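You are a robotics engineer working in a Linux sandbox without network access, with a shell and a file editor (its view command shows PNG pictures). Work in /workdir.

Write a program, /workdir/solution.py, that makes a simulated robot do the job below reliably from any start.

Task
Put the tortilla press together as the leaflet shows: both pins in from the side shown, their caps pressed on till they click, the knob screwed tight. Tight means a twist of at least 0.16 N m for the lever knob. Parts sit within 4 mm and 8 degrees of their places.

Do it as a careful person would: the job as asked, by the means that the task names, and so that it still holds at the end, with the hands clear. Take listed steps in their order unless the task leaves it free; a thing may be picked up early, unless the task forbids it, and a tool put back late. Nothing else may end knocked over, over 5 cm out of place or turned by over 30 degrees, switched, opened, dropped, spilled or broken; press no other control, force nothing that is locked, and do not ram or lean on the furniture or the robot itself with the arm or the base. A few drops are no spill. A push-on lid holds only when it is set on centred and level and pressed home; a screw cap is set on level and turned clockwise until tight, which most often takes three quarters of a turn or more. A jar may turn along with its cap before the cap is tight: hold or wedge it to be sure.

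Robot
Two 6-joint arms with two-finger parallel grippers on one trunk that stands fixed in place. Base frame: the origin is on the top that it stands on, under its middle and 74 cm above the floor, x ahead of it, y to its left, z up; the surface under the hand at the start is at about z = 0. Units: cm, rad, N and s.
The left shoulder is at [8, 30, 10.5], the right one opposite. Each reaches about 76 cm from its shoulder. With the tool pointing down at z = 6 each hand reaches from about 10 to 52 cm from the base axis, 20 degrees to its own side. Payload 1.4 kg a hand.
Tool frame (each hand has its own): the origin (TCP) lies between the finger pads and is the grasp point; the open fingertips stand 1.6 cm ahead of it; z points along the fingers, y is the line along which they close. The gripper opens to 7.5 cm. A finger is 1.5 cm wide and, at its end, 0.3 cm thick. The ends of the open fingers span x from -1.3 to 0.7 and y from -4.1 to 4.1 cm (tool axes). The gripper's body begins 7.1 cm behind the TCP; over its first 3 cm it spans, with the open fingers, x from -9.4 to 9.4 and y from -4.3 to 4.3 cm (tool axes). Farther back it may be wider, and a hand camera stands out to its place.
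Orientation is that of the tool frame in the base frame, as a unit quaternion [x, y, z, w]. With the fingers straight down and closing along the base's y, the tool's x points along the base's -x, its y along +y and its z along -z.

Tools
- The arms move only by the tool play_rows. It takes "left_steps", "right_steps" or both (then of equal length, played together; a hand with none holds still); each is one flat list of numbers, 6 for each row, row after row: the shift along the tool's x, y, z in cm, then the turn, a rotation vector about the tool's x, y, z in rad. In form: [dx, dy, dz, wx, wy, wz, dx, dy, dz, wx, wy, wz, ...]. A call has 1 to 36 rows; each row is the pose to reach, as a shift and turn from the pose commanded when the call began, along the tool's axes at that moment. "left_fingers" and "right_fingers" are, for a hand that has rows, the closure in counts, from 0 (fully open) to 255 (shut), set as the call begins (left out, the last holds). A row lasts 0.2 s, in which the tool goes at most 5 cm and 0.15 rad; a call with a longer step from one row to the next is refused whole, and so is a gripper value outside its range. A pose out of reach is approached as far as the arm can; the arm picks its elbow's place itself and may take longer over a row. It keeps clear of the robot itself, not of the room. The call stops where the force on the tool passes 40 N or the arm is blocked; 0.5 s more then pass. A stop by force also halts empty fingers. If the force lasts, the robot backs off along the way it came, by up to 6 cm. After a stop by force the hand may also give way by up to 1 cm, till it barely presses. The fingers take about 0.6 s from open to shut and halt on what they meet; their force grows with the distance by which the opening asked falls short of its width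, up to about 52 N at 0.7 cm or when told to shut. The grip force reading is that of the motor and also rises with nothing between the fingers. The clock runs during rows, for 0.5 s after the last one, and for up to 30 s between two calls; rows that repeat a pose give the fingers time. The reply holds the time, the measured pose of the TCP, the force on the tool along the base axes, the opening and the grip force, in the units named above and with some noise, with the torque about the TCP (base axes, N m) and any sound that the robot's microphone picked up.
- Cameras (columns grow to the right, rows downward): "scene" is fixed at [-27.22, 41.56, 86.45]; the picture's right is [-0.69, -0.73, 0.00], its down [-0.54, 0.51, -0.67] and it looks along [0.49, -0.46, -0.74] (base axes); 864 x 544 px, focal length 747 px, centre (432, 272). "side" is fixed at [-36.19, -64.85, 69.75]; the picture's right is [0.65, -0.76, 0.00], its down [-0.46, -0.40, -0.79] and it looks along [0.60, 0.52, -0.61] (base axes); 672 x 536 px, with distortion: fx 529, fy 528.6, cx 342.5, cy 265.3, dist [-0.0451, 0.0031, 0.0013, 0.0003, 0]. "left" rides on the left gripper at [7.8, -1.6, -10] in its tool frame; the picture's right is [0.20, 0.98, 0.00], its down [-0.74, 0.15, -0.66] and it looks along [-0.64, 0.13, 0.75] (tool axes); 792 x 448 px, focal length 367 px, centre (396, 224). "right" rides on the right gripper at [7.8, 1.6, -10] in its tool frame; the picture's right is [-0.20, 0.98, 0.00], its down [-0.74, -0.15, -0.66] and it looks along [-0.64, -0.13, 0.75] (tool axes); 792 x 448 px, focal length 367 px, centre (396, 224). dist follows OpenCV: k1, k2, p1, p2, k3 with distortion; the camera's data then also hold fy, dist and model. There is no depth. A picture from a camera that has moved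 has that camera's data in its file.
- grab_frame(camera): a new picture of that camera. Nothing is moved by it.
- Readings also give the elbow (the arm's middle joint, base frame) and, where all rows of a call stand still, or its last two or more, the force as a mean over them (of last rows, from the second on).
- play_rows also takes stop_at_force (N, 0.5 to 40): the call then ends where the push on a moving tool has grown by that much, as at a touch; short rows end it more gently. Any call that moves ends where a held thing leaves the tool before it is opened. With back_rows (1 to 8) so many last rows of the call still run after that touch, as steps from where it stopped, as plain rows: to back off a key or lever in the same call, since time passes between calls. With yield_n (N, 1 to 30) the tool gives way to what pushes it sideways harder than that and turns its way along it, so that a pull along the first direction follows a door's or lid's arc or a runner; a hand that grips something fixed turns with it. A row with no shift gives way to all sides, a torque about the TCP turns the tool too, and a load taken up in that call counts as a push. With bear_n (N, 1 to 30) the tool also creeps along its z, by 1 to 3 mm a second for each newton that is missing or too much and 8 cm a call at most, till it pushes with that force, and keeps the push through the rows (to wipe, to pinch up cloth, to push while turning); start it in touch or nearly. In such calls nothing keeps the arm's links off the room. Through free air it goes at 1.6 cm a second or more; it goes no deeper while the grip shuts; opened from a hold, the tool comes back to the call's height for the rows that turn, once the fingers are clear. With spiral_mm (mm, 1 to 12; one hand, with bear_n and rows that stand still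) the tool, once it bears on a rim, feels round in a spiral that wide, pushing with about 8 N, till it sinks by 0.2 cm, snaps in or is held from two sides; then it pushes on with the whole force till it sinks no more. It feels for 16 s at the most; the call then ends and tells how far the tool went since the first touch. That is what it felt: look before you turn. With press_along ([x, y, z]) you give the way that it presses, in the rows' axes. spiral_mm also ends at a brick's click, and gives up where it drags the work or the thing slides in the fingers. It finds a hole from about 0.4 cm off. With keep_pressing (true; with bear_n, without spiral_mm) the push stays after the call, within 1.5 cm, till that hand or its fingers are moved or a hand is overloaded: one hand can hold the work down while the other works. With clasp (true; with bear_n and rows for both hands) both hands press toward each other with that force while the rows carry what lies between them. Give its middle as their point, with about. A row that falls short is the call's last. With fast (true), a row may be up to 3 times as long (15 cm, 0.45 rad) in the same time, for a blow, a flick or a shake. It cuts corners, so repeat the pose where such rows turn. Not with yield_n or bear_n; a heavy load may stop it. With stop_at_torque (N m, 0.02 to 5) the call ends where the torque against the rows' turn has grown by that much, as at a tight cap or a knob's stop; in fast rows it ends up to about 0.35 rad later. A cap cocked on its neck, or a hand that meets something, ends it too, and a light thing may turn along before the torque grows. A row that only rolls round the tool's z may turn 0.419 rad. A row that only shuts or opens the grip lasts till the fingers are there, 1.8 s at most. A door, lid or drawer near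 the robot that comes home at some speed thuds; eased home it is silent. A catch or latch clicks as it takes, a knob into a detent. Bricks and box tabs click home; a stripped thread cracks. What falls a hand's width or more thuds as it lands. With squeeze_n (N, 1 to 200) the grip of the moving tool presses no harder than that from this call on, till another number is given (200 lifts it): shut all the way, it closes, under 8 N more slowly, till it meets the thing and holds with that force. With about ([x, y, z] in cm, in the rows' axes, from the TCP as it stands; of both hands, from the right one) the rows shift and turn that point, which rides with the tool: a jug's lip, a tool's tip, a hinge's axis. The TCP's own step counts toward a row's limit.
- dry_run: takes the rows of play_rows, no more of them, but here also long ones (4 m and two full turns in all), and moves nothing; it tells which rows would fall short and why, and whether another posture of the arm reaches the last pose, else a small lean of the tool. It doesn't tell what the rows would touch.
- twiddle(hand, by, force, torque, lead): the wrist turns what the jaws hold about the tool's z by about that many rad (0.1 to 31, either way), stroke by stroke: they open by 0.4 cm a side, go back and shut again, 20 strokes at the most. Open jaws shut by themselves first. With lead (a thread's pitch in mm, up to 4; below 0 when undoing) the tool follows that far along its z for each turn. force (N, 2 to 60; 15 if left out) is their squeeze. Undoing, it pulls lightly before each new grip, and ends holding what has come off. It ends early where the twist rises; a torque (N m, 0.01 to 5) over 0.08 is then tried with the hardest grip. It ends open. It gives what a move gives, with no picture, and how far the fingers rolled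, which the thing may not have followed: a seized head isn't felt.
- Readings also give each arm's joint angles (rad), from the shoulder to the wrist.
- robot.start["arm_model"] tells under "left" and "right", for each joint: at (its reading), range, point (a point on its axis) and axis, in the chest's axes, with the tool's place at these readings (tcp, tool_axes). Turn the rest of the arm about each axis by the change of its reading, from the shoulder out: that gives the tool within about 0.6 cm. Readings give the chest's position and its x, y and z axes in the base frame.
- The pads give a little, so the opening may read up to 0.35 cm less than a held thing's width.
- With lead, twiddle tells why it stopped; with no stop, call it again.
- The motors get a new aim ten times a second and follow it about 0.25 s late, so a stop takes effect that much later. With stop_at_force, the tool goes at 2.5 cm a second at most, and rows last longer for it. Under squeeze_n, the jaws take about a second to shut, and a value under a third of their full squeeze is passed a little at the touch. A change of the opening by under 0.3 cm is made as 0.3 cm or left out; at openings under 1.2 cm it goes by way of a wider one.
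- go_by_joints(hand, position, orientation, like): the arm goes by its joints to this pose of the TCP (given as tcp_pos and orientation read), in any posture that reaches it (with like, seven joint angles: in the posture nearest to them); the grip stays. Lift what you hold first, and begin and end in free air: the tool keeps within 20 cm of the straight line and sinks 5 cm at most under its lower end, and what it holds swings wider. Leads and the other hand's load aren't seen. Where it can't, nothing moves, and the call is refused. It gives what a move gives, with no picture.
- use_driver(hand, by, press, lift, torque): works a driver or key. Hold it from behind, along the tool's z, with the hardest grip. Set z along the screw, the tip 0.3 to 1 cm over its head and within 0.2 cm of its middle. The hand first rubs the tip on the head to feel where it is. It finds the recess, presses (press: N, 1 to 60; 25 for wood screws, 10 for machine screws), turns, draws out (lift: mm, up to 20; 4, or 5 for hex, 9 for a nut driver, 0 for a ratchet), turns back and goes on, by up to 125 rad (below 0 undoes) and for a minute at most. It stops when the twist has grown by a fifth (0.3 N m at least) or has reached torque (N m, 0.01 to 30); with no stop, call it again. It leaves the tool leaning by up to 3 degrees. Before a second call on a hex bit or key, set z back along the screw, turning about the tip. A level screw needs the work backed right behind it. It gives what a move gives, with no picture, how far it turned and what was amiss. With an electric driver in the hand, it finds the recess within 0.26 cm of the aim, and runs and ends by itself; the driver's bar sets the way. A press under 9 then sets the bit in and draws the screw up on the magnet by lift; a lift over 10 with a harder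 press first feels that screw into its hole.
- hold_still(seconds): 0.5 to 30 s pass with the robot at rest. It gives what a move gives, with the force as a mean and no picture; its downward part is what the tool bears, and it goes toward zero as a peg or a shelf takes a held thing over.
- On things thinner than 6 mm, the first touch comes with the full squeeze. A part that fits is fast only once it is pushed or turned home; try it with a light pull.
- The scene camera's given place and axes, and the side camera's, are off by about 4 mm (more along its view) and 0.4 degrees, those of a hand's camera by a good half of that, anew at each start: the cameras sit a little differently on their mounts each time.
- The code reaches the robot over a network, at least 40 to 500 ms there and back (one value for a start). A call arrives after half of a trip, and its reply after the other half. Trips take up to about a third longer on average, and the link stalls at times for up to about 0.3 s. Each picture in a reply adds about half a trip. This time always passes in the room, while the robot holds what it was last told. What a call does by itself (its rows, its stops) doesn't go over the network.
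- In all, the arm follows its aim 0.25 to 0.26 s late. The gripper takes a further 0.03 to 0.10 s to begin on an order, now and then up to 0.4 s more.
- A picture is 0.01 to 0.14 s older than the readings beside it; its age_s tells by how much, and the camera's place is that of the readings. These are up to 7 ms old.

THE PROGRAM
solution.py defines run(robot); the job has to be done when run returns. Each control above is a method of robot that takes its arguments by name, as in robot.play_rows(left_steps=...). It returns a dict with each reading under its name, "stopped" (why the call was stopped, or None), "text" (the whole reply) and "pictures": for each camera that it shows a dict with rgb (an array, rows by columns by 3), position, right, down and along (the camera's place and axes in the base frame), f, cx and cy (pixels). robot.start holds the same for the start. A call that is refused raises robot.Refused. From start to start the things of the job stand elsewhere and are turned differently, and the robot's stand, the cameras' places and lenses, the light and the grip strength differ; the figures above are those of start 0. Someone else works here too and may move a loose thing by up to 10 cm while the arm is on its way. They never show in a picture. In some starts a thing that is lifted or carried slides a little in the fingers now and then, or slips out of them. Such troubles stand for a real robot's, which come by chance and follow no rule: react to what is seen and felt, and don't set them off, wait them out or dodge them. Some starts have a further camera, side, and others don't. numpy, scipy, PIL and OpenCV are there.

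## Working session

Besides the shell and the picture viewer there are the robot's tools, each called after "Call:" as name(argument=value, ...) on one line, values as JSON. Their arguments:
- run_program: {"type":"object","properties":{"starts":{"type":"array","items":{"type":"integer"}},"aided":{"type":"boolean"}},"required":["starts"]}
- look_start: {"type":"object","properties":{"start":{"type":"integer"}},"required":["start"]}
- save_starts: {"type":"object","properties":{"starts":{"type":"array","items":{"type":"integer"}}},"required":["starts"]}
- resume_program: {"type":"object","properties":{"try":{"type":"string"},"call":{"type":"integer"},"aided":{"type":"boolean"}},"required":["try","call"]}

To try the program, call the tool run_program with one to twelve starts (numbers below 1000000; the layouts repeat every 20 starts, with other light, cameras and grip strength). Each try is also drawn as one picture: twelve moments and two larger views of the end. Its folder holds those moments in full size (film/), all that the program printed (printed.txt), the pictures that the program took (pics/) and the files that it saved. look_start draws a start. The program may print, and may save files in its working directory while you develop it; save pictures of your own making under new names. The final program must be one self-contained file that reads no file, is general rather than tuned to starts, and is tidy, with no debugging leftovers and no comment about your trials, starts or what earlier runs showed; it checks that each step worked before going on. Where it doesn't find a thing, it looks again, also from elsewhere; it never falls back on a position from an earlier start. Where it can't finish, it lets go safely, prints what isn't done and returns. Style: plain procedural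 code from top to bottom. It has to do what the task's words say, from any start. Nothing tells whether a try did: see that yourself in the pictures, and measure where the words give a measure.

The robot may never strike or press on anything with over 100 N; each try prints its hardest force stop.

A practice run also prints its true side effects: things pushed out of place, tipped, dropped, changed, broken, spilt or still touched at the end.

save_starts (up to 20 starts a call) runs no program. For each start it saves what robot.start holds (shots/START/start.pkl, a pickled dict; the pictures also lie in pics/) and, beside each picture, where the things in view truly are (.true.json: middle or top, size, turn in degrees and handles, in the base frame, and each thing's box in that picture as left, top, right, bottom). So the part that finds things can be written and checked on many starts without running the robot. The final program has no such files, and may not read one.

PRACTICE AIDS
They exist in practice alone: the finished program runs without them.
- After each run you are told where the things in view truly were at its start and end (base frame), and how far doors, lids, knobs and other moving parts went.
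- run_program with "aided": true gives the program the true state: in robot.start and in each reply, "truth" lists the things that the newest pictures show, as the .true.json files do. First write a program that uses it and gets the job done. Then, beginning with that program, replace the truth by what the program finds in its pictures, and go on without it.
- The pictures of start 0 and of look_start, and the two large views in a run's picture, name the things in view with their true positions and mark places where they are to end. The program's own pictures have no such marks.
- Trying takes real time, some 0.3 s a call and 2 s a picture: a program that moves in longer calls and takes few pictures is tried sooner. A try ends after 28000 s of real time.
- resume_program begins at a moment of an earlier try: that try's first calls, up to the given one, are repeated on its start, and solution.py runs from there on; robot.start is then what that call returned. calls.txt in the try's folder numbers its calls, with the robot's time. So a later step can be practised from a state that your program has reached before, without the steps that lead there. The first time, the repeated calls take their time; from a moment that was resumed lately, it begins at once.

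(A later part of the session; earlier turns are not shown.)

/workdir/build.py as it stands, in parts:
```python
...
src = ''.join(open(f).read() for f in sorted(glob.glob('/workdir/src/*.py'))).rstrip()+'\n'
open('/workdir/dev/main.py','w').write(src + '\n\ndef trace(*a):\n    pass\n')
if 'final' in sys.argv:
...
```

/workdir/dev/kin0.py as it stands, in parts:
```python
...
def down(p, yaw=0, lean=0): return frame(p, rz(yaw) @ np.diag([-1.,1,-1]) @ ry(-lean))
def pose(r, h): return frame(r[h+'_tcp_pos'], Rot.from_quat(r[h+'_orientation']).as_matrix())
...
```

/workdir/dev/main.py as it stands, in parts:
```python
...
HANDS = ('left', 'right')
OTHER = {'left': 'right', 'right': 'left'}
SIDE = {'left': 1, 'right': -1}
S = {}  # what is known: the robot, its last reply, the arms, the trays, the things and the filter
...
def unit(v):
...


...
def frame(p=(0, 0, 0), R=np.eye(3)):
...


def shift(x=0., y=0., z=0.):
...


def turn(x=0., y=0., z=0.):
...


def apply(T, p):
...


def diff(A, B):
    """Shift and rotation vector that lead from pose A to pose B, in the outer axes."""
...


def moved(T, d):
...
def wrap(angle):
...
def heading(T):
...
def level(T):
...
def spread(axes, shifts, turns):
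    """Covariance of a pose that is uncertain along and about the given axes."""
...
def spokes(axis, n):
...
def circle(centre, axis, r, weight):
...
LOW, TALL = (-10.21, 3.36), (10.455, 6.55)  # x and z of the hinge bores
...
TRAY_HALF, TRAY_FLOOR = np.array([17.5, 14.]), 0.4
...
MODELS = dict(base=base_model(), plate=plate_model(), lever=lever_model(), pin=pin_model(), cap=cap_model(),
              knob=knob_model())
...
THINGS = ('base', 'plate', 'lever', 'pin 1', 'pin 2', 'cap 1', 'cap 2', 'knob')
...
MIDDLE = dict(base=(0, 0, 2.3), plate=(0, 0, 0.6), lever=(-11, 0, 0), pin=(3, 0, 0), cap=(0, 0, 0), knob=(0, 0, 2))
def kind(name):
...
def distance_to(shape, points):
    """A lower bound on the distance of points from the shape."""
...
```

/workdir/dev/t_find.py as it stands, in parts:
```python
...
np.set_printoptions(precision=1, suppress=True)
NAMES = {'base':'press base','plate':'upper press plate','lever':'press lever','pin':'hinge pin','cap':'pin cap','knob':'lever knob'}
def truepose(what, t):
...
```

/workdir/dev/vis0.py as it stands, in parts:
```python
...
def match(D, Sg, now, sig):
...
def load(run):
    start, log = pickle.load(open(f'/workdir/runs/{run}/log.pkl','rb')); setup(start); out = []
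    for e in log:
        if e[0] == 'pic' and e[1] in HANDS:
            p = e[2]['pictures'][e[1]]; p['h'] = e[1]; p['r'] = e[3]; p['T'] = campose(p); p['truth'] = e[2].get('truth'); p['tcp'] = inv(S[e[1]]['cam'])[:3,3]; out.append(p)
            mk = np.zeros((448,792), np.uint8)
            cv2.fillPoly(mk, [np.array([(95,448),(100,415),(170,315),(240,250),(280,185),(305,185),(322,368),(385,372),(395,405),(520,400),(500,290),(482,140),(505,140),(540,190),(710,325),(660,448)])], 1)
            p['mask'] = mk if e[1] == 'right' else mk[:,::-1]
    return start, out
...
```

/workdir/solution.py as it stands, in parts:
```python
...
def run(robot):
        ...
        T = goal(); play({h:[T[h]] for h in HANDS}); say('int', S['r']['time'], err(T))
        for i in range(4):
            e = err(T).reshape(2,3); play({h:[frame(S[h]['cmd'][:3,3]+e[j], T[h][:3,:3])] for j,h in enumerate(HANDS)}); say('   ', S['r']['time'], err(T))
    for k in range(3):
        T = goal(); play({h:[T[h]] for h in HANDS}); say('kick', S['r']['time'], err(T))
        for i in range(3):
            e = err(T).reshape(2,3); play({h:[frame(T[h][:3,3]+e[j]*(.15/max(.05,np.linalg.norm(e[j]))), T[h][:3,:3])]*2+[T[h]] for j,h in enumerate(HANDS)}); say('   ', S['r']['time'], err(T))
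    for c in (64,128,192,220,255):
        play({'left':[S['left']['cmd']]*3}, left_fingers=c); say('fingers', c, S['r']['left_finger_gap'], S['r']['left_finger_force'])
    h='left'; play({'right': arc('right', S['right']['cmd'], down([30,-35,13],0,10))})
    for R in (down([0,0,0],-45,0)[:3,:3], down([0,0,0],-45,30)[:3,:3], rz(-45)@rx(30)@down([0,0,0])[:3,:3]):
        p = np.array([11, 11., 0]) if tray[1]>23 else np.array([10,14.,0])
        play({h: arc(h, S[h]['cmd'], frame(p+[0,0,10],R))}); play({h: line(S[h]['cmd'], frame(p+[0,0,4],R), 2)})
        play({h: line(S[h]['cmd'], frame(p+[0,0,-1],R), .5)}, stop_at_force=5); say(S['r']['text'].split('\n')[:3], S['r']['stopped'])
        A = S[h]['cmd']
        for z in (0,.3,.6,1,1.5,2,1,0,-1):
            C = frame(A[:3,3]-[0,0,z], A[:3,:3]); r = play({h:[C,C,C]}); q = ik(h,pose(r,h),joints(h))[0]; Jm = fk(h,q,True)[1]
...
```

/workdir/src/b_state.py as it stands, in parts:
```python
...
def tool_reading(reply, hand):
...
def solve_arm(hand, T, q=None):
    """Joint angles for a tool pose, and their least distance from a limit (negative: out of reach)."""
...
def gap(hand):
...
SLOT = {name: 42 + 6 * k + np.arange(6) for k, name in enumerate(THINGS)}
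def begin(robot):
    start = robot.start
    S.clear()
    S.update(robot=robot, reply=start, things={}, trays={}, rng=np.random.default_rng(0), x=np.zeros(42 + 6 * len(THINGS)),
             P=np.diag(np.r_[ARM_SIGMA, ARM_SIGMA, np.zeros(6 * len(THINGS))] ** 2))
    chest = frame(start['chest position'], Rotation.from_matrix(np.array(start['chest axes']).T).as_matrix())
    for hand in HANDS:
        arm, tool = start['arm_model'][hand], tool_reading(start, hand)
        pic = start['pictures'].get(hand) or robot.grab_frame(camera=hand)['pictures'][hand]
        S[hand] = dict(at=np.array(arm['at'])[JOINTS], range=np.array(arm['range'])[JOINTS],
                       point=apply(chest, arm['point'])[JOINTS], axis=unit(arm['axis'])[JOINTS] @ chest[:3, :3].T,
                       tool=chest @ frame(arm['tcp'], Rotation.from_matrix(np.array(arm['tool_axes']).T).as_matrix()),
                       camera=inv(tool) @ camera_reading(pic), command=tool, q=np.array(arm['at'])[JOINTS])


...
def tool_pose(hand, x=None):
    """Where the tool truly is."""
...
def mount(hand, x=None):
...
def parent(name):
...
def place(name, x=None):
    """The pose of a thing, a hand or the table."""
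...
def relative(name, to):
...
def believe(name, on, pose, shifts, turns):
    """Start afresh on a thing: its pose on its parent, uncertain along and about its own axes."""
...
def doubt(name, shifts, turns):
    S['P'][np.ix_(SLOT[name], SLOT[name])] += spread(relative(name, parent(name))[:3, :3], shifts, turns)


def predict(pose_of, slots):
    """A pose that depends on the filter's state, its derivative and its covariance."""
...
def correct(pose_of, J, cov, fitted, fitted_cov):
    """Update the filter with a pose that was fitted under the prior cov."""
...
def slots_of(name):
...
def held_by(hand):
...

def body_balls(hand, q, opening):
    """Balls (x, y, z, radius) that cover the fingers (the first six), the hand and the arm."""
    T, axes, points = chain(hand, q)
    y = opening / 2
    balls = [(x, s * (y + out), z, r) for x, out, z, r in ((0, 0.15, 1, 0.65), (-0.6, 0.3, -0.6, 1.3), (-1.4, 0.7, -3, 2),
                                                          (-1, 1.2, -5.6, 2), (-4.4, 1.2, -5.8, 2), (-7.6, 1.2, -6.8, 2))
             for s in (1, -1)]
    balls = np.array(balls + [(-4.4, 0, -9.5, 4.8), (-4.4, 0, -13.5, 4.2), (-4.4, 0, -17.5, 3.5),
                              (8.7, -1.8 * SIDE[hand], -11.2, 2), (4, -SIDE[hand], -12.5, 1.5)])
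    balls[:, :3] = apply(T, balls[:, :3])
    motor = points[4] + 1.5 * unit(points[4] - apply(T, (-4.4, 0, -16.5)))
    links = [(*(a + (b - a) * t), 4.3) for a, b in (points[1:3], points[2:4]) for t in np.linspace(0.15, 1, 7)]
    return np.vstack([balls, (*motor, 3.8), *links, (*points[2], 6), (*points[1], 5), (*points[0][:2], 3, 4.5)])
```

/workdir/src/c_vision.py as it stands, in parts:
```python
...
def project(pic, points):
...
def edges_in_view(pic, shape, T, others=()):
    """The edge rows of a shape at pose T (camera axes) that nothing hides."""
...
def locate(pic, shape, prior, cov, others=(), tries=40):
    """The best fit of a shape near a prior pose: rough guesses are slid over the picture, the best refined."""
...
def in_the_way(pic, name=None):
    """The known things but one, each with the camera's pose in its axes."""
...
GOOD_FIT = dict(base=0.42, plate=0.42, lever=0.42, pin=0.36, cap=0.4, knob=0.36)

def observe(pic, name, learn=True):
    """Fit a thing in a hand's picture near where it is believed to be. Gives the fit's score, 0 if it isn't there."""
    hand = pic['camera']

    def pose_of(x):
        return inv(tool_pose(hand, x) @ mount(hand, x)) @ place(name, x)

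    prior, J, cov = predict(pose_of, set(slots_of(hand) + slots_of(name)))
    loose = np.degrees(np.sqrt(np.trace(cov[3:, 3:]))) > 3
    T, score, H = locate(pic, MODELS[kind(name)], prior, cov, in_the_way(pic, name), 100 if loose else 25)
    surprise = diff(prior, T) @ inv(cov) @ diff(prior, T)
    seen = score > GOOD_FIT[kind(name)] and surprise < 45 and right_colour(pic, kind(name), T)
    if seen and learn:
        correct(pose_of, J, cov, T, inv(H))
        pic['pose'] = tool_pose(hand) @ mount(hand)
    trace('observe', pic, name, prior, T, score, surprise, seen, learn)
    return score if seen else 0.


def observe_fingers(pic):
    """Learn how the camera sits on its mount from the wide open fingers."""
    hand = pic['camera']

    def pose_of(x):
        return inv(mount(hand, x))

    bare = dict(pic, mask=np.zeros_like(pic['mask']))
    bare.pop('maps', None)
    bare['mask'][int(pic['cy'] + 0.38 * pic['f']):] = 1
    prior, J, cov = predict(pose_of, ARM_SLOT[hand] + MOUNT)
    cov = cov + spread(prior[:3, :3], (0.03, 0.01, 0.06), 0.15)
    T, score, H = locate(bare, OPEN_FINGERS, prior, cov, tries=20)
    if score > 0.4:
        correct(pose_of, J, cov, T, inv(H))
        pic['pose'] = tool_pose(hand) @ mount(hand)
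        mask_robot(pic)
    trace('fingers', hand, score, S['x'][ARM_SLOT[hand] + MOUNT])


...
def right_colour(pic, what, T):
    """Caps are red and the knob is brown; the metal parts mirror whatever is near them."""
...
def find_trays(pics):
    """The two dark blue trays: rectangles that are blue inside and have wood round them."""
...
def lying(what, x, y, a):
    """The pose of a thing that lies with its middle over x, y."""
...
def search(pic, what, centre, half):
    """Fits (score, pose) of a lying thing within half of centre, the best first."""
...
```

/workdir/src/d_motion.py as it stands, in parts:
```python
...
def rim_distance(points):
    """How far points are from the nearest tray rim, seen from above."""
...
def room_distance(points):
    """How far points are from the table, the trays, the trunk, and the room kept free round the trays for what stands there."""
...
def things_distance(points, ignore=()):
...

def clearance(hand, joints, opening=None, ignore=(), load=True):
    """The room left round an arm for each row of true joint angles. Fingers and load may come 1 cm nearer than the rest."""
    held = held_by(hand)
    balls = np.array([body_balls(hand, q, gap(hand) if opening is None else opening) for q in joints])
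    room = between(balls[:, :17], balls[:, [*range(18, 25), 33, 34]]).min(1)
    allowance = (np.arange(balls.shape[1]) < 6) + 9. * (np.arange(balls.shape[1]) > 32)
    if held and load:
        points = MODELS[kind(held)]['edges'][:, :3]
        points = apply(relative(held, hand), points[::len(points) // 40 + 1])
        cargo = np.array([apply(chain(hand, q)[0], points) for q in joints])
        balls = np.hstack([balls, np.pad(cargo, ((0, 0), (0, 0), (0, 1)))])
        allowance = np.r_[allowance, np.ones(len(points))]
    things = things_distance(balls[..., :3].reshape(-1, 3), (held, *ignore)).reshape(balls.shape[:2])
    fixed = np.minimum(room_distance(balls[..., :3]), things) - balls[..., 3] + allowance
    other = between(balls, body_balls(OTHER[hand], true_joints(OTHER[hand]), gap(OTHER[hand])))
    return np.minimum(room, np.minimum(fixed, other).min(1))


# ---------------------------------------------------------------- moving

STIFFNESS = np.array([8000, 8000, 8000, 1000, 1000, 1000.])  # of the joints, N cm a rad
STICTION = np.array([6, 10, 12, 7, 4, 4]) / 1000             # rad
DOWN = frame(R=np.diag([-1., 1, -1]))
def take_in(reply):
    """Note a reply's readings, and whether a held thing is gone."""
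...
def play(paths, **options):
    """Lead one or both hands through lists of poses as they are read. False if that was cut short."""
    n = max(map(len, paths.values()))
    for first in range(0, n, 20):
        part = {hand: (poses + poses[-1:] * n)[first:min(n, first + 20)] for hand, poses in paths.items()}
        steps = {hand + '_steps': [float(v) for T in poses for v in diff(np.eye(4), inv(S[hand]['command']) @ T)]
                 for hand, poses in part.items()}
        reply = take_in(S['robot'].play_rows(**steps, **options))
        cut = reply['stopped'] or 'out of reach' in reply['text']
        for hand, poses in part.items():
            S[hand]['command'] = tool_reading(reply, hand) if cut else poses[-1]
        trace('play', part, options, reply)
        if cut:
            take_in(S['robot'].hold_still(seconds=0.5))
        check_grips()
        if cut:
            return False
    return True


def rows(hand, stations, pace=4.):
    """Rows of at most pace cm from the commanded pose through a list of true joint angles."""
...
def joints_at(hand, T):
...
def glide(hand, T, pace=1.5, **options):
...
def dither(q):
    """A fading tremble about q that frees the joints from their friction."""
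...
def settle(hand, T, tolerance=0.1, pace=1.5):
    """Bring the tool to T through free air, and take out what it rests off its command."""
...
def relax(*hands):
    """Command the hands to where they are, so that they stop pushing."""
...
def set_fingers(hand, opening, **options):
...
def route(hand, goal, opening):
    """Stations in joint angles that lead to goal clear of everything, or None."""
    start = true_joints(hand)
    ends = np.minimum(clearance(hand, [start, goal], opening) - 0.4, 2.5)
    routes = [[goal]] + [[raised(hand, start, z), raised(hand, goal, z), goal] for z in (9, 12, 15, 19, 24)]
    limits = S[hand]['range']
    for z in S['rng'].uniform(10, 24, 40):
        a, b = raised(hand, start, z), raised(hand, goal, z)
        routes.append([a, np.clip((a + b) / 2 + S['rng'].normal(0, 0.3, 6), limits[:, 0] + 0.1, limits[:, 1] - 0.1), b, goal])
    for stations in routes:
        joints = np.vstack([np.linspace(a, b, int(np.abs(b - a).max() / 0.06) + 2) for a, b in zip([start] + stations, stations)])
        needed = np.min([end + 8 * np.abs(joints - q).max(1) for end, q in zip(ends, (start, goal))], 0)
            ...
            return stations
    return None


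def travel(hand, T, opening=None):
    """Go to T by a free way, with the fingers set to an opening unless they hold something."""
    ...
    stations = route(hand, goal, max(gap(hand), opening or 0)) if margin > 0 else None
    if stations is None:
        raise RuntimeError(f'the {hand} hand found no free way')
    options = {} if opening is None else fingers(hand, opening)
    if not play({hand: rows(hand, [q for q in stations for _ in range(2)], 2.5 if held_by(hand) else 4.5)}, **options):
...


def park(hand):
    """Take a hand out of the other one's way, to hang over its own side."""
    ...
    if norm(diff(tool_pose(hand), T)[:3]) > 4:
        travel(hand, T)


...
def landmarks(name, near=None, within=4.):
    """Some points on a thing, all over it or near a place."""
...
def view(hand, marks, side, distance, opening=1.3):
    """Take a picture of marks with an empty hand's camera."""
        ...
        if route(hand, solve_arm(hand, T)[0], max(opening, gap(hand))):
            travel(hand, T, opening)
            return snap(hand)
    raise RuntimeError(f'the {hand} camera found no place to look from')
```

```bash
cd /workdir; python3 - <<'EOF'
p='src/c_vision.py'; s=open(p).read()
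a=s.index('def observe(pic'); b=s.index('def observe_fingers')
s=s[:a]+'''def match(pic, name):
    """Fit a thing in a hand's picture near where it is believed to be: a score (0: not there) and the filter's update."""
    hand = pic['camera']

    def pose_of(x):
        return inv(tool_pose(hand, x) @ mount(hand, x)) @ place(name, x)

    pic['pose'] = tool_pose(hand) @ mount(hand)
    prior, J, cov = predict(pose_of, set(slots_of(hand) + slots_of(name)))
    loose = np.degrees(np.sqrt(np.trace(cov[3:, 3:]))) > 3
    T, score, H = locate(pic, MODELS[kind(name)], prior, cov, in_the_way(pic, name), 100 if loose else 25)
    surprise = diff(prior, T) @ inv(cov) @ diff(prior, T)
    seen = score > GOOD_FIT[kind(name)] and surprise < 45 and right_colour(pic, kind(name), T)
    trace('match', pic, name, prior, T, score, surprise, seen)
    return score * seen, (pose_of, J, cov, T, inv(H))


def observe(pic, name):
    """Learn from a picture where a thing is, allowing that it may have been pushed or have slid. False if it isn't seen."""
    score, update = match(pic, name)
    before = S['P'].copy()
    doubt(name, *(((0.4, 0.02, 0.4), (0.3, 8, 0.3)) if parent(name) in HANDS else ((0.8, 0.8, 0.05), (0.5, 0.5, 6))))
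    loose_score, loose_update = match(pic, name)
    if loose_score > score + 0.05:
        score, update = loose_score, loose_update
    else:
        S['P'] = before
    if score:
        correct(*update)
    trace('observe', pic, name, score, update is loose_update)
    return score > 0


'''+s[b:]
open(p,'w').write(s)
p='src/b_state.py'; s=open(p).read()
s=s.replace('''    S['P'][np.ix_(SLOT[name], SLOT[name])] += spread(relative(name, parent(name))[:3, :3], shifts, turns)
''','''    """Make a thing's pose less certain; it may have turned about its middle or about the fingers that hold it."""
    T = relative(name, parent(name))
    pivot = (0, 0, 0.7) if parent(name) in HANDS else apply(T, MIDDLE[kind(name)])
    A = np.eye(6)
    A[:3, 3:] = np.cross(np.eye(3), T[:3, 3] - pivot).T
    S['P'][np.ix_(SLOT[name], SLOT[name])] += A @ spread(T[:3, :3], shifts, turns) @ A.T
''')
open(p,'w').write(s)
p='src/d_motion.py'; s=open(p).read()
s=s.replace("def clearance(hand, joints, opening=None, ignore=(), load=True):","def clearance(hand, joints, opening, ignore=()):")
s=s.replace("body_balls(hand, q, gap(hand) if opening is None else opening)","body_balls(hand, q, opening)")
s=s.replace("    if held and load:","    if held and held not in ignore:")
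s=s.replace("    return np.minimum(room, np.minimum(fixed, other).min(1))","    return np.minimum(room, (fixed if OTHER[hand] in ignore else np.minimum(fixed, other)).min(1))")
s=s.replace('''

# ---------------------------------------------------------------- moving
''','''

def can_be_at(hand, T, opening, ignore=(), margin=0.1):
    """Whether a hand reaches a pose and has room there, once the other arm is out of the way."""
    q, spare = solve_arm(hand, T)
    return spare > margin and clearance(hand, [q], opening, (OTHER[hand], *ignore))[0] > 0.7


# ---------------------------------------------------------------- moving
''')
s=s.replace('''    ends = np.minimum(clearance(hand, [start, goal], opening) - 0.4, 2.5)
''','''    ends = clearance(hand, [start, goal], opening) - 0.4
    if ends[1] < 0:
        return None
''')
s=s.replace('''    if stations is None:
        raise RuntimeError(f'the {hand} hand found no free way')
''','''    if stations is None and margin > 0 and ask and not held_by(OTHER[hand]):
        park(OTHER[hand])
        return travel(hand, T, opening, ask=False)
    if stations is None:
        raise RuntimeError(f'the {hand} hand found no free way')
''').replace("def travel(hand, T, opening=None):","def travel(hand, T, opening=None, ask=True):").replace("        travel(hand, T)\n","        travel(hand, T, ask=False)\n")
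open(p,'w').write(s)
EOF
cat > src/e_handling.py <<'EOF'
# ---------------------------------------------------------------- searching

USER = dict(base='right', plate='left', lever='right', pin='right', cap='left', knob='right')
VIEW_DISTANCE = dict(base=26, plate=23, lever=24, pin=17, cap=17, knob=18)


def overview():
    return [snap(camera) for camera in ('scene', 'side') if camera in S['cameras']]


def usual_area(what):
    """The middle and half size of the area where a kind of part is laid out."""
    if what == 'base':
        return np.mean([T[:2, 3] for T in S['trays'].values()], 0) - (3, 0), (18, 11)
    return S['trays'][USER[what]][:2, 3], TRAY_HALF


def new_fits(pic, name, centre, half):
    """Fits of a lying thing, but for those that only show another, known thing."""
    eye, fits = pic['pose'][:3, 3], []
    for score, T in search(pic, kind(name), centre, half):
        middle = apply(T, MIDDLE[kind(name)])
        twins = [apply(place(other), MIDDLE[kind(name)]) for other in S['things'] if other != name and kind(other) == kind(name)]
        if all(norm(np.cross(twin - eye, unit(middle - eye))) > (1.3 if kind(name) == 'cap' else 3) for twin in twins):
            fits.append((score, T))
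    return fits


def guesses(hand, name, last):
    """Poses to look for a thing at: where it was, what the fixed cameras show, then all over the table."""
    what = kind(name)
    centre, half = usual_area(what)
    if last is not None:
        yield last
    for area in ((centre, half), ((28, usual_area('base')[0][1]), (26, 48))):
        tried = []
        fits = [fit for pic in overview() for fit in new_fits(pic, name, *area)]
        for score, T in sorted(fits, key=lambda fit: -fit[0]):
            if score > 0.33 and len(tried) < 3 and all(norm(diff(T, other) * [1, 1, 1, 5, 5, 5 * (what == 'base')]) > 7 for other in tried):
                tried.append(T)
                yield T
    spots = list(itertools.product((14, 28, 42), usual_area('base')[0][1] + np.arange(-2.5, 2.6) * 15))
    for x, y in sorted(spots, key=lambda spot: norm(spot - (centre if last is None else last[:2, 3])))[:12]:
        yield lying(what, x, y, 0)


def recognise(pic, name, guess):
    """Take the best fit of a lying thing round a guess, if there is a good one."""
    what, results = kind(name), []
    for k, T in enumerate([guess] + [T for _, T in new_fits(pic, name, apply(guess, MIDDLE[what]), (10, 10))[:3]]):
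        believe(name, 'table', T, (1.2, 1.2, 0.06), (0.3, 2 if what in ('pin', 'cap') else 0.3, 7))
        results.append((match(pic, name)[0], k, T))
    score, _, T = max(results)
    believe(name, 'table', T, (1.2, 1.2, 0.06), (0.3, 2 if what in ('pin', 'cap') else 0.3, 7))
    if score > GOOD_FIT[what] + 0.05:
        correct(*match(pic, name)[1])
    else:
        del S['things'][name]
    trace('observe', pic, name, score, 'new')
    return name in S['things']


def find(hand, name):
    """Look for a lying thing until a hand's camera shows it."""
    what = kind(name)
    last = level(place(name)) if name in S['things'] else None
    S['things'].pop(name, None)
    for guess in guesses(hand, name, last):
        marks = apply(guess, MODELS[what]['edges'][::len(MODELS[what]['edges']) // 12, :3])
        ring = apply(guess, MIDDLE[what]) + 4 * spokes(np.array([0, 0, 1.]), 8)
        pic = view(hand, {name: np.vstack([marks, ring])}, (-0.3, 0.35 * SIDE[hand] * (what == 'base'), 1), VIEW_DISTANCE[what], 7.5)
        if pic and recognise(pic, name, guess):
            return
    raise RuntimeError(f'the {what} was not found')


def look_at_base(hand, side):
    pic = view(hand, {'base': landmarks('base')}, side, VIEW_DISTANCE['base'], 7.5)
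    return bool(pic) and observe(pic, 'base')


def survey():
    """Find the trays and the base, and learn the arms' errors by looking at the base from several sides."""
    if not find_trays(overview()):
        play({hand: rows(hand, [S[hand]['q'] + (0, -0.5, 0, -0.2, 0, 0)]) for hand in HANDS})
        if not find_trays(overview()):
            raise RuntimeError('the trays were not found')
    find('right', 'base')
    for hand, side in (('right', (0.6, -0.5, 1)), ('right', (-0.6, -1, 1)), ('left', (-0.3, 0.35, 1)), ('left', (0.6, 0.6, 1))):
        park(OTHER[hand])
        if not look_at_base(hand, side):
            find(hand, 'base')


# ---------------------------------------------------------------- picking up and putting down

def gripping(point, yaw=0., roll=0., lean=0., pad=0.):
    """The tool's pose with a spot on its pads at a point: pointing down, then leant forward, rolled and yawed."""
    return shift(*point) @ turn(z=yaw) @ turn(x=roll) @ DOWN @ turn(y=-lean) @ shift(z=-pad)


ROLLS = (0, -12, 12, -24, 24)
GRIPS = dict(
    base=[gripping((TALL[0], 0, 6), yaw, 0, lean) for lean in (10, 25, -10) for yaw in (0, 180)],
    plate=[gripping((-0.7, 0, 2.2), yaw, 0, lean, 0.4) for yaw in (0, 180) for lean in (0, 15)],
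    lever=[gripping((-11.3, 0, 0), yaw, 0, lean, 0.95) for yaw in (0, 180) for lean in (0, 15)],
    pin=[gripping((-0.1, 0, 0), 0, roll, lean, 0.95) for roll in ROLLS[:3] for lean in (15, 7, 0)],
    cap=[gripping((-0.15, 0, 0), 0, roll, lean, 1.05) for lean in (35, 25, 15, 0) for roll in ROLLS[:3]],
    knob=[gripping((0, 0, 2.45), yaw, 0, 0, 0.6) for yaw in (0, 30, -30, 60, -60, 90, -90, 120, -120, 150, -150, 180)])


def wide(what):
    """The opening with which a part is approached."""
    return min(7.5, WIDTH[what] + 2.6)


def resting(name):
    """A lying thing's pose; a round thing's is given with its z up, the knob's with no heading."""
    T = place(name)
    return frame(T[:3, 3]) if name == 'knob' else level(T) if kind(name) in ('pin', 'cap') else T


def usable_grips(hand, name, goals):
    """The grips with which a thing can be taken through all poses of one of the goals."""
    what = kind(name)
    return [G for G in GRIPS[what] if any(all(can_be_at(hand, T @ G, WIDTH[what], THINGS) for T in goal) for goal in goals)]


def first_grip(hand, name, grips, *poses, margin=0.1):
    return next((G for G in grips if all(can_be_at(hand, T @ G, wide(kind(name)), [name], margin) for T in poses)), None)


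def free_spots(name):
    """Poses in which a thing could lie clear of the rims and of the other things, the nearest first."""
    what, here = kind(name), apply(place(name), MIDDLE[kind(name)])
    points = MODELS[what]['edges'][::6, :3]
    for dx, dy in sorted(itertools.product(np.arange(-16, 17, 2), repeat=2), key=norm):
        for a in sorted(range(-180, 180, 15), key=lambda a: abs(wrap(a - dict(pin=90, cap=-90).get(what, 0)))):
            T = lying(what, here[0] + dx, here[1] + dy, a)
            spread_out = apply(T, points)
            if rim_distance(spread_out).min() > 1.2 and room_distance(spread_out + (0, 0, 3)).min() > 1.5 \
                    and things_distance(spread_out, [name]).min() > 2:
                yield T


def grasp(hand, name, G):
    """Shut the fingers on a thing, looking at it on the way down."""
    what = kind(name)
    travel(hand, shift(z=5) @ resting(name) @ G, wide(what))
    for height in (2.2, 0):
        if not observe(snap(hand), name):
            glide(hand, shift(z=5 - 2 * height) @ tool_pose(hand))
            find(hand, name)
            raise RuntimeError(f'the {what} had moved')
        goal = shift(z=height) @ resting(name) @ G
        if not glide(hand, goal, stop_at_force=12) or not height and not settle(hand, goal, 0.15):
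            glide(hand, shift(z=5) @ goal)
            raise RuntimeError(f'the fingers met something at the {what}')
    set_fingers(hand, WIDTH[what] + 0.5)
    set_fingers(hand, 0)
    trace('grasp', hand, name, diff(inv(G), relative(name, hand)))
    if not -0.5 < gap(hand) - WIDTH[what] < 0.25:
        set_fingers(hand, wide(what))
        glide(hand, shift(z=5) @ tool_pose(hand))
        raise RuntimeError(f'the grip on the {what} failed')
    believe(name, hand, inv(G) @ turn(z=heading(G) * (what == 'knob')), (0.2, 0.03, 0.2), (0.5, 2.5, 0.5))


def let_go(hand, on='table', spare=2.):
    """Stop pushing, open the fingers and lift them off the thing, which then counts as lying on another."""
    name = held_by(hand)
    relax(hand)
    T = relative(name, on)
    if on == 'table':
        T = lying(kind(name), *apply(T, MIDDLE[kind(name)])[:2], heading(T))
    believe(name, on, T, *(((0.7, 0.7, 0.05), (0.3, 0.3, 4)) if on == 'table' else (0.2, 1.5)))
    set_fingers(hand, min(7.5, WIDTH[kind(name)] + spare))
    glide(hand, shift(z=4) @ tool_pose(hand))


def holding(name, pose):
    """The tool's pose that puts the thing it holds at a pose."""
    return pose @ inv(relative(name, parent(name)))


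def set_down(hand, pose):
    name = held_by(hand)
    travel(hand, holding(name, shift(z=3) @ pose))
    settle(hand, holding(name, shift(z=1) @ pose), 0.3)
    glide(hand, holding(name, shift(z=-0.4) @ pose), 0.5)
    let_go(hand)


def pick_up(name, goals):
    """Lift a thing in a grip that suits one of the goals; where none can be had, lay it down better first."""
    hand = USER[kind(name)]
    if parent(name) == hand:
        return
    if name not in S['things']:
        find(hand, name)
    useful = usable_grips(hand, name, goals)
    if not useful:
        raise RuntimeError(f'the place for the {kind(name)} is out of reach')
    for _ in range(3):
        G, spot = first_grip(hand, name, useful, resting(name)), None
        if G is None:
            possible = [G for G in GRIPS[kind(name)] if first_grip(hand, name, [G], resting(name)) is not None]
            spots = (T for T in free_spots(name) if possible and first_grip(hand, name, useful, T, margin=0.25) is not None)
            spot = next((T for T in spots if first_grip(hand, name, possible, T) is not None), None)
            if spot is None:
                raise RuntimeError(f'the {kind(name)} cannot be gripped where it lies')
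            G = first_grip(hand, name, possible, spot)
        grasp(hand, name, G)
        glide(hand, shift(z=4.5) @ tool_pose(hand), 1)
        observe(snap(hand), name)
        if spot is None:
            return
        set_down(hand, spot)
    raise RuntimeError(f'the {kind(name)} could not be turned to a good grip')


EOF
cat > src/f_steps.py <<'EOF'
# ---------------------------------------------------------------- the base

def base_way(sense):
    """Poses through which the base slides, turning one way or the other, to where both hands can work on it."""
    T, middle = place('base'), usual_area('base')[0][1]
    free = (S['trays']['left'][1, 3] - S['trays']['right'][1, 3]) / 2 - TRAY_HALF[1] - 2
    start, way = np.array([T[0, 3], T[1, 3], sense * (sense * heading(T) % 360)]), []
    for t in np.linspace(0, 1, 25):
        x, y, a = start + (np.array([27, 0, 0]) - start) * [min(1, 2 * t), t, t]
        spare = max(0, free - max(8.25, 12 * abs(np.sin(np.radians(a))) + 2.6 * abs(np.cos(np.radians(a)))))
        way.append(shift(x, y + min(1, 4 * t) * (np.clip(y, middle - spare, middle + spare) - y)) @ turn(z=a))
    return way


def set_out_base():
    """Slide the base by its tall hinge until that is the far one, as in the leaflet."""
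    for _ in range(4):
        miss = diff(place('base'), base_way(1)[-1])
        if norm(miss[:2]) < 3.5 and abs(heading(place('base'))) < 8:
            return
        plans = []
        for sense, hand, (k, G) in itertools.product((1, -1), HANDS, enumerate(GRIPS['base'])):
            way, turning = base_way(sense), sense * heading(place('base')) % 360
            if turning < 220 and can_be_at(hand, shift(z=5) @ way[0] @ G, 7.5, THINGS):
                way = list(itertools.takewhile(lambda T: all(can_be_at(hand, shift(z=z) @ T @ G, 7.5, THINGS) for z in (0, 4)), way))
                plans.append(((25 - len(way)) * 10 + turning / 10 + k, sense, hand, G, way))
        if not plans or len(min(plans)[4]) < 4:
            raise RuntimeError('the base is out of reach')
        _, _, hand, G, way = min(plans)
        park(OTHER[hand])
        grasp(hand, 'base', G)
        stations = [solve_arm(hand, T @ G)[0] for T in way[1:]]
        play({hand: rows(hand, stations + stations[-1:], 1)})
        let_go(hand, spare=3)
        if not look_at_base(hand, (-0.2, 0.4 * SIDE[hand], 1)):
            find(hand, 'base')
    raise RuntimeError('the base did not come to its place')


# ---------------------------------------------------------------- the plate and the lever

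SEAT = dict(plate=shift(-0.01, 0, 2.3), lever=shift(TALL[0], 0, TALL[1]) @ turn(y=-0.5))
KNUCKLE = dict(plate=(-10.2, 0, 1.05), lever=(0, 0, 0))
HINGE = {'plate': LOW, 'pin 1': LOW, 'cap 1': LOW, 'lever': TALL, 'pin 2': TALL, 'cap 2': TALL}


def on_axis(name, y=0.):
    """A point on the axis of a part's hinge, in the base's axes."""
    return np.array([HINGE[name][0], y, HINGE[name][1]])


def knuckle_miss(name):
    return apply(relative(name, 'base'), KNUCKLE[name]) - on_axis(name)


def watch(hand, names, near=None, side=None, distance=15):
    """Observe things with a hand's camera; given a spot and a side in the base's axes, go and look from there."""
    if near is None:
        pic = snap(hand)
    else:
        marks = {name: landmarks(name, apply(place('base'), near), 8 if kind(name) == 'pin' else 4.5) for name in names}
        pic = view(hand, marks, place('base')[:3, :3] @ side, distance)
    return bool(pic) and all([observe(pic, name) for name in names])


def lower_knuckle(hand, name):
    """Lower a held part till its knuckle lies between the lugs and against the wall behind them."""
    helper, outward = OTHER[hand], np.sign(HINGE[name][0])

    def aim(x, y, z):
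        return holding(name, place('base') @ shift(x * outward, y, z) @ SEAT[name])

    travel(hand, aim(-0.4, 0, 6.5 if name == 'plate' else 4.5))
    settle(hand, aim(-0.4, 0, 6.3 if name == 'plate' else 3.6), 0.3)
    watch(hand, [name, 'base'])
    watch(helper, ['base', name], on_axis(name) + (0, 0, 3), (0.3 * outward, SIDE[helper], 1), 18)
    settle(hand, aim(-0.4, 0, 3), 0.2)
    if not watch(helper, ['base', name], on_axis(name) + (0, 0, 1.5), (outward, 0, 0.9)):
        raise RuntimeError(f'the {name} was not seen over its hinge')
    for y in (0, 0.12, -0.12, 0.24, -0.24):
        settle(hand, aim(-0.4, y, 2.7), 0.06)
        settle(hand, aim(-0.4, y, 1.3), 1, 0.3)
        watch(helper, ['base', name])
        trace('note', 'knuckle', knuckle_miss(name))
        if knuckle_miss(name)[2] < 1.7:
            break
    else:
        glide(hand, aim(-0.4, 0, 4))
        raise RuntimeError(f'the {name} did not go between the lugs')
    settle(hand, aim(-0.3, y, 0.15), 1, 0.4)
    stations = [joints_at(hand, aim(x, y, z)) for x, z in ((0.6, 0.05), (0.6, -0.3))]
    play({hand: rows(hand, dither(stations[0]) + dither(stations[1]), 0.4)})
    doubt('base', (0.1, 0.1, 0), (0, 0, 0.5))


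def check_knuckle(name):
    helper, outward = OTHER[USER[name]], np.sign(HINGE[name][0])
    seen = watch(helper, ['base', name], on_axis(name), (0.2 * outward, 0.5 * SIDE[helper], 1))
    trace('note', 'seated', knuckle_miss(name))
    return seen and (np.abs(knuckle_miss(name)) < (0.13, 0.25, 0.2)).all()


def fit_hinged(name):
    hand = USER[name]
    pick_up(name, [[place('base') @ shift(z=z) @ SEAT[name] for z in (0, 4.5)]])
    park(OTHER[hand])
    lower_knuckle(hand, name)
    let_go(hand, 'base')
    if not check_knuckle(name):
        raise RuntimeError(f'the {name} is not in line with its hinge')


EOF
cat > src/z_run.py <<'EOF'
# ---------------------------------------------------------------- the job

STEPS = [('find the base', survey), ('set the base out', set_out_base), ('fit the plate', fit_hinged, 'plate'),
         ('fit the lever', fit_hinged, 'lever')]


def work_through(steps):
    for k, (words, step, *arguments) in enumerate(steps):
        trace('stage', words)
        for _ in range(3):
            try:
                step(*arguments)
                break
            except (RuntimeError, S['robot'].Refused) as trouble:
                print(f'Trouble ({words}): {trouble}')
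                trace('note', 'TROUBLE', trouble)
        else:
            print('Not done:', ', '.join(step[0] for step in steps[k:]))
            return


def run(robot):
    begin(robot)
    work_through(STEPS)
EOF
sed -i "s/things={}, trays={}, rng/things={}, trays={}, cameras=list(start['pictures']),\n             rng/" src/b_state.py
cat > dev/wrapper.py <<'EOF'
"""Development harness: logging, overlays, checkpoints."""
import glob, os, pickle, time, types, traceback, importlib.util, shutil
import numpy as np, cv2
import main as M
from main import *
np.set_printoptions(precision=2, suppress=True, linewidth=220, floatmode='fixed')
NAMES = {'base':'press base','plate':'upper press plate','lever':'press lever','pin':'hinge pin','cap':'pin cap','knob':'lever knob'}
CENTRE = {'base':(.1,0,3.9),'plate':(-1.475,0,1.65),'lever':(-11.3,0,.52),'pin':(3.34,0,0),'cap':(0,0,0),'knob':(0,0,1.9)}
W = dict(calls=0, truth=[], m=[], pic=0, log=None, stop=None, last=None)
class Done(Exception): pass
def fmt(a):
    if isinstance(a, np.ndarray): return '['+' '.join('%.2f'%v for v in a.ravel())+']'
    return '%.2f'%a if isinstance(a, (float, np.floating)) else str(a)
def say(*a):
    if W['log'] is None: W['log'] = open('log.txt', 'w')
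    print('%d %.0fs' % (W['calls'], S.get('reply', {}).get('time', 0)), *map(fmt, a), file=W['log'], flush=True)
def err(name):
    c = apply(place(name), CENTRE[kind(name)]); ts = [t for t in W['truth'] if t['name']==NAMES[kind(name)]]
    if not ts: return ''
    t = min(ts, key=lambda t: norm(c-t['centre']))
    return 'err'+fmt(c-t['centre']) + (' yaw %.1f' % wrap(heading(place(name))-t['yaw']-90) if kind(name) in ('base','plate','lever') else '')
def overlay(pic, name, T, colour):
    if W['last'] is not pic: W['last'] = pic; W['im'] = cv2.resize(pic['rgb'][..., ::-1], None, fx=2, fy=2, interpolation=cv2.INTER_CUBIC)
    e = edges_in_view(pic, MODELS[kind(name)], T, in_the_way(pic, name))
    for u, v in (project(pic, apply(T, e[:, :3]))+.5)*2-.5: cv2.circle(W['im'], (int(round(u)), int(round(v))), 1, colour, -1)
    os.makedirs('ov', exist_ok=True); cv2.imwrite('ov/%03d.jpg' % W['pic'], W['im'])
def trace(what, *a):
    if what == 'match': W['m'].append(a)
    elif what == 'observe':
        pic, name, score, how = a; m = W['m'][-1 if how else 0]
        d = diff(m[2], m[3])
        say(' obs p%d'%W['pic'], pic['camera'][0], name, '/'.join('%.2f'%x[4] for x in W['m']), {True:'LOOSE',False:''}.get(how, how), '' if score and name in S['things'] else 'UNSEEN', 'sur %.0f'%m[5], 'd %.2f %.1f'%(norm(d[:3]), np.degrees(norm(d[3:]))), 'r %.0f'%norm(apply(m[3], MIDDLE[kind(name)])), err(name) if name in S['things'] else '')
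        overlay(pic, name, m[3], (0,255,0) if score and name in S['things'] else (0,0,255)); W['m'] = []
    elif what == 'play':
        part, options, r = a
        extra = [l for l in r['text'].split('\n') if not l.startswith(('left_','right_','time','chest')) and 'joints allow' not in l]
        if extra or r['stopped']: say('  play', list(part), options, extra)
    elif what == 'settle': say('  settle', a[0][0], a[1][:3], 'ang %.1f' % np.degrees(norm(a[1][3:]))) if W.get('verbose') else None
    elif what == 'fingers': say(' fingers', a[0], a[1], a[2][:3], np.degrees(a[2][3:]))
    elif what == 'grasp': say(' grasp', a[0], a[1], a[2][:3], np.degrees(a[2][3:]), 'gap', gap(a[0]), S['reply'][a[0]+'_finger_force'])
    elif what == 'stage':
        say('STAGE', a[0], 'wall %.0f cpu %.0f' % (time.time()-W['t0'], time.process_time()))
        pickle.dump(dict(S={k: (v if k!='reply' else {x: y for x, y in v.items() if x!='pictures'}) for k, v in S.items() if k!='robot'}, stage=a[0], calls=W['calls']), open('ck_%03d.pkl' % W['calls'], 'wb'))
        if a[0] == W['stop']: raise Done
    else: say(*a)
def proxy(robot):
    p = types.SimpleNamespace(start=robot.start, Refused=robot.Refused)
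    def wrap_(n):
        def f(**k):
            if n == 'grab_frame' and k['camera'] in HANDS and W.get('states', True):
                os.makedirs('st', exist_ok=True); pickle.dump({k_: (v if k_!='reply' else {x: y for x, y in v.items() if x!='pictures'}) for k_, v in S.items() if k_!='robot'}, open('st/%03d.pkl' % (W['pic']+1), 'wb'))
            W['calls'] += 1; r = getattr(robot, n)(**k)
            if n == 'grab_frame': W['pic'] += 1
            if r.get('truth'): W['truth'] = r['truth']
            if n not in ('grab_frame', 'play_rows'): trace('play', {n: 0}, k, r)
            return r
        return f
    for n in ('play_rows','grab_frame','hold_still','twiddle','dry_run','go_by_joints'): setattr(p, n, wrap_(n))
    return p
def run(robot, stop=None, resume=None, script=None, verbose=False):
    W.update(stop=stop, t0=time.time(), verbose=verbose); M.trace = stage_trace; p = proxy(robot)
    try:
        if resume:
            c = pickle.load(open('/workdir/runs/'+resume, 'rb')); S.clear(); S.update(c['S'], robot=p); W['calls'] = c['calls']
            if not script: M.work_through(M.STEPS[[s[0] for s in M.STEPS].index(c['stage']):])
        else: M.run(p)
        if not script: stage_trace('stage', 'end')
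    except Done: pass
    except Exception: say(traceback.format_exc()); print('CRASH', traceback.format_exc()[-600:]); return
    if script:
        try: exec(open('/workdir/dev/'+script).read(), dict(vars(M), say=say, W=W))
        except Exception: say(traceback.format_exc()); print('CRASH', traceback.format_exc()[-600:])
def stage_trace(what, *a):
    if what == 'stage': M.take_in(S['robot'].hold_still(seconds=0.5))
    trace(what, *a)
EOF
python3 - <<'EOF'
p='/workdir/src/d_motion.py'; s=open(p).read()
s=s.replace('''            travel(hand, T, opening)
            return snap(hand)
    raise RuntimeError(f'the {hand} camera found no place to look from')
''','''            travel(hand, T, opening)
            pic = snap(hand)
            if gap(hand) > 7.45:
                observe_fingers(pic)
            return pic
    return None
''')
open(p,'w').write(s)
EOF
cat > dev/mock.py <<'EOF'
"""Kinematic stand-in for the robot, to try the planners: perfect sight, no physics."""
import sys, pickle, json, types, time, traceback
import main as M
from main import *
from t_find import NAMES, truepose
np.set_printoptions(precision=1, suppress=True, linewidth=200)
def go(n, verbose):
    s = pickle.load(open(f'/workdir/shots/{n}/start.pkl','rb')); th = {}
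    for c in s['pictures']:
        for t in json.load(open(f'/workdir/shots/{n}/pics/000_{c}.true.json'))['things']: th[(t['name'],tuple(t['centre']))] = t
    true = {}
    for w in NAMES:
        for k, t in enumerate([t for t in th.values() if t['name']==NAMES[w]]): true[w+(f' {k+1}' if w in ('pin','cap') else '')] = truepose(w, t)
    st = dict({k: v for k, v in s.items() if k!='pictures'}, stopped=None, text=''); N = dict(pics=0, rows=0, calls=0); out = []
    class Refused(Exception): pass
    def play_rows(**k):
        N['calls'] += 1
        for h in HANDS:
            if h+'_steps' in k:
                R = np.array(k[h+'_steps']).reshape(-1,6); P = [np.eye(4)]+[moved(np.eye(4), r) for r in R]; N['rows'] += len(R)
                for a, b in zip(P, P[1:]): d = diff(a,b); assert norm(d[:3])<=5 and norm(d[3:])<=.15, d
                T = tool_reading(st,h) @ P[-1]; q, m = solve_arm(h, T, S[h]['q'])
                st[h+'_tcp_pos'] = T[:3,3]; st[h+'_orientation'] = Rotation.from_matrix(T[:3,:3]).as_quat(); st[h+'_joint angles'] = np.insert(q,2,0)
                if h+'_fingers' in k:
                    g = 7.5*(1-k[h+'_fingers']/255); near = [nm for nm in S['things'] if distance_to(MODELS[kind(nm)], apply(inv(place(nm))@T, [[0,0,.9]]))[0]<.1]
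                    st[h+'_finger_gap'] = max([g]+[WIDTH[kind(nm)]-.1 for nm in near[-1:]])
        return dict(st)
    robot = types.SimpleNamespace(start=s, Refused=Refused, play_rows=play_rows, hold_still=lambda **k: dict(st), twiddle=lambda **k: dict(st))
    def snap(c):
        N['pics'] += 1
        if verbose and c in HANDS: C = tool_pose(c)@mount(c); print('   snap', c, 'eye-base', C[:3,3]-(place('base') if 'base' in S['things'] else true['base'])[:3,3], 'tcp', tool_pose(c)[:3,3], 'z', tool_pose(c)[:3,2], 'q', S[c]['q'])
        return dict(camera=c)
    def trays(p): S['trays'] = {h: shift(*t['centre'][:2])@turn(z=t['yaw']+90) for h, nm in zip(HANDS, ('blue plate tray','blue lever tray')) for t in th.values() if t['name']==nm}; return True
    def rec(pic, name, g): believe(name,'table',g,1,1); return True
    def trace(w, *a):
        if w=='stage' and verbose: print(a[0], N)
        if w=='grasp': out.append(a[1]+a[0][0])
    M.snap = snap; M.find_trays = trays; M.observe = lambda p, nm: True; M.observe_fingers = lambda p: 0; M.guesses = lambda h, nm, last: [true[nm] if last is None else last]; M.recognise = rec; M.trace = trace
    if hasattr(M, 'MOCK'): M.MOCK()
    t0 = time.time(); M.run(robot); print(n, N, 'cpu %.0f' % (time.time()-t0), 'base', place('base')[:2,3], ' '.join(out), flush=True)
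if __name__=='__main__':
    for n in [a for a in sys.argv[1:] if a!='v']: go(int(n), 'v' in sys.argv)
EOF
python3 build.py; cd dev; export OMP_NUM_THREADS=1; python3 mock.py 1 v
```

```text
find the base {'pics': 0, 'rows': 0, 'calls': 0}
   snap right eye-base [ -4.3 -12.   26.2] tcp [24.1  2.1 14.6] z [ 0.6  0.  -0.8] q [ 1.4  0.2  1.7  1.   2.2 -1.3]
   snap right eye-base [  4.2 -16.4  25.1] tcp [28.9 -2.9 13.3] z [ 0.4  0.1 -0.9] q [ 1.1  0.   1.9  1.   1.9 -1.7]
   snap right eye-base [ -8.5 -18.9  22.7] tcp [17.5 -3.6 11.7] z [ 0.3 -0.  -1. ] q [ 1.4  0.1  1.8  1.2  1.8 -0.8]
   snap left eye-base [-11.6  12.7  23.8] tcp [22.6 18.7 13.5] z [ 0.   0.1 -1. ] q [ 0.6 -0.1  1.9  1.4  1.6  0. ]
   snap left eye-base [10.6 11.6 25.8] tcp [32.1 15.3 15.2] z [ 0.   0.1 -1. ] q [ 0.7  0.   1.7  1.4  1.6 -1.9]
set the base out {'pics': 7, 'rows': 76, 'calls': 8}
   snap left eye-base [-16.4  -0.7  22.3] tcp [16.5  9.  11. ] z [-0.2  0.  -1. ] q [0.9 0.1 1.9 1.3 1.4 0.8]
   snap left eye-base [-16.4  -0.7  19.5] tcp [16.5  9.   8.2] z [-0.2  0.  -1. ] q [0.9 0.1 2.  1.2 1.4 0.8]
   snap left eye-base [-1.   9.3 30.5] tcp [27.9  8.6 18.7] z [ 0.5  0.2 -0.8] q [ 1.2  0.1  1.7  1.3  2.1 -1.2]
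   snap left eye-base [ 1.6 -0.8 19.6] tcp [36.1  9.2 11. ] z [ 0.2  0.1 -1. ] q [0.6 0.4 1.4 1.3 1.7 1.1]
   snap left eye-base [ 1.6 -0.8 16.8] tcp [36.1  9.2  8.2] z [ 0.2  0.1 -1. ] q [0.6 0.4 1.5 1.2 1.7 1.1]
   snap left eye-base [-14.2   6.7  24.7] tcp [18.5 10.5 13.2] z [-0.2 -0.1 -1. ] q [0.7 0.  1.8 1.4 1.4 0.6]
fit the plate {'pics': 13, 'rows': 253, 'calls': 34}
   snap left eye-base [-0.7 29.8 22.4] tcp [32.9 34.4 11.3] z [-0.1 -0.2 -1. ] q [-0.2  0.3  1.6  1.4  1.4 -0.1]
   snap left eye-base [15.5 27.8 18.1] tcp [36.6 37.2  8. ] z [ 0.  0. -1.] q [-0.4  0.1  1.9  1.1  1.6  1.8]
   snap left eye-base [15.5 27.8 15.3] tcp [36.6 37.2  5.2] z [ 0.  0. -1.] q [-0.4  0.2  2.   1.   1.6  1.8]
   snap left eye-base [15.5 27.8 17.6] tcp [36.6 37.2  7.5] z [ 0.  0. -1.] q [-0.4  0.1  1.9  1.1  1.6  1.8]
   snap left eye-base [-8.1 -1.5 21.3] tcp [26.7  4.1 11.2] z [ 0. -0. -1.] q [0.8 0.3 1.5 1.3 1.6 0.8]
Trouble (fit the plate): the right hand found no free way
   snap left eye-base [-8.1 -1.5 21.3] tcp [26.7  4.1 11.2] z [ 0. -0. -1.] q [0.8 0.3 1.5 1.3 1.6 0.8]
   snap right eye-base [-17.2 -12.9  20.3] tcp [16.7 -5.2 10. ] z [-0.1  0.4 -0.9] q [ 0.9 -0.1  2.1  0.9  1.2  0.7]
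   snap right eye-base [-20.6  -3.6  19.9] tcp [12.8 -1.8  8.9] z [ 0.1  0.4 -0.9] q [ 1.2 -0.3  2.3  0.7  1.5  1.8]
   snap right eye-base [-20.6  -3.6  19.9] tcp [12.8 -1.8  8.9] z [ 0.1  0.4 -0.9] q [ 1.2 -0.3  2.3  0.7  1.5  1.8]
   snap right eye-base [-14.7  -9.8  19. ] tcp [18.8 -1.6  8.6] z [ 0.   0.7 -0.7] q [ 0.7 -0.2  2.5  0.2  1.   1.3]
Trouble (fit the plate): the plate is not in line with its hinge
   snap left eye-base [-9.1 -1.5 19.7] tcp [25.7  4.1  9.6] z [ 0. -0. -1.] q [0.8 0.3 1.6 1.3 1.6 0.8]
   snap left eye-base [-9.1 -1.5 16.9] tcp [25.7  4.1  6.8] z [-0. -0. -1.] q [0.8 0.3 1.7 1.1 1.6 0.8]
   snap left eye-base [-9.1 -1.5 19.2] tcp [25.7  4.1  9.1] z [ 0. -0. -1.] q [0.8 0.3 1.6 1.2 1.6 0.8]
   snap left eye-base [-8.1 -1.5 21.3] tcp [26.7  4.1 11.2] z [ 0. -0. -1.] q [0.8 0.3 1.5 1.3 1.6 0.8]
   snap right eye-base [-16.5 -13.8  19.5] tcp [17.6 -4.9  9.9] z [-0.1  0.5 -0.9] q [ 0.8 -0.1  2.2  0.8  1.2  0.7]
   snap right eye-base [-22.3 -11.1  18.4] tcp [13.7 -4.3  9.4] z [ 0.1  0.4 -0.9] q [ 1.1 -0.3  2.3  0.8  1.5  1. ]
   snap right eye-base [-22.3 -11.1  18.4] tcp [13.7 -4.3  9.4] z [ 0.1  0.4 -0.9] q [ 1.1 -0.3  2.3  0.8  1.5  1. ]
   snap right eye-base [-19.8  -5.5  21.1] tcp [10.9 -3.3  8.8] z [-0.1  0.4 -0.9] q [ 1.1 -0.3  2.4  0.8  1.3  1.8]
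Trouble (fit the plate): the plate is not in line with its hinge
Not done: fit the plate, fit the lever
1 {'pics': 31, 'rows': 672, 'calls': 83} cpu 18 base [27.   4.1] basel basel platel platel
```

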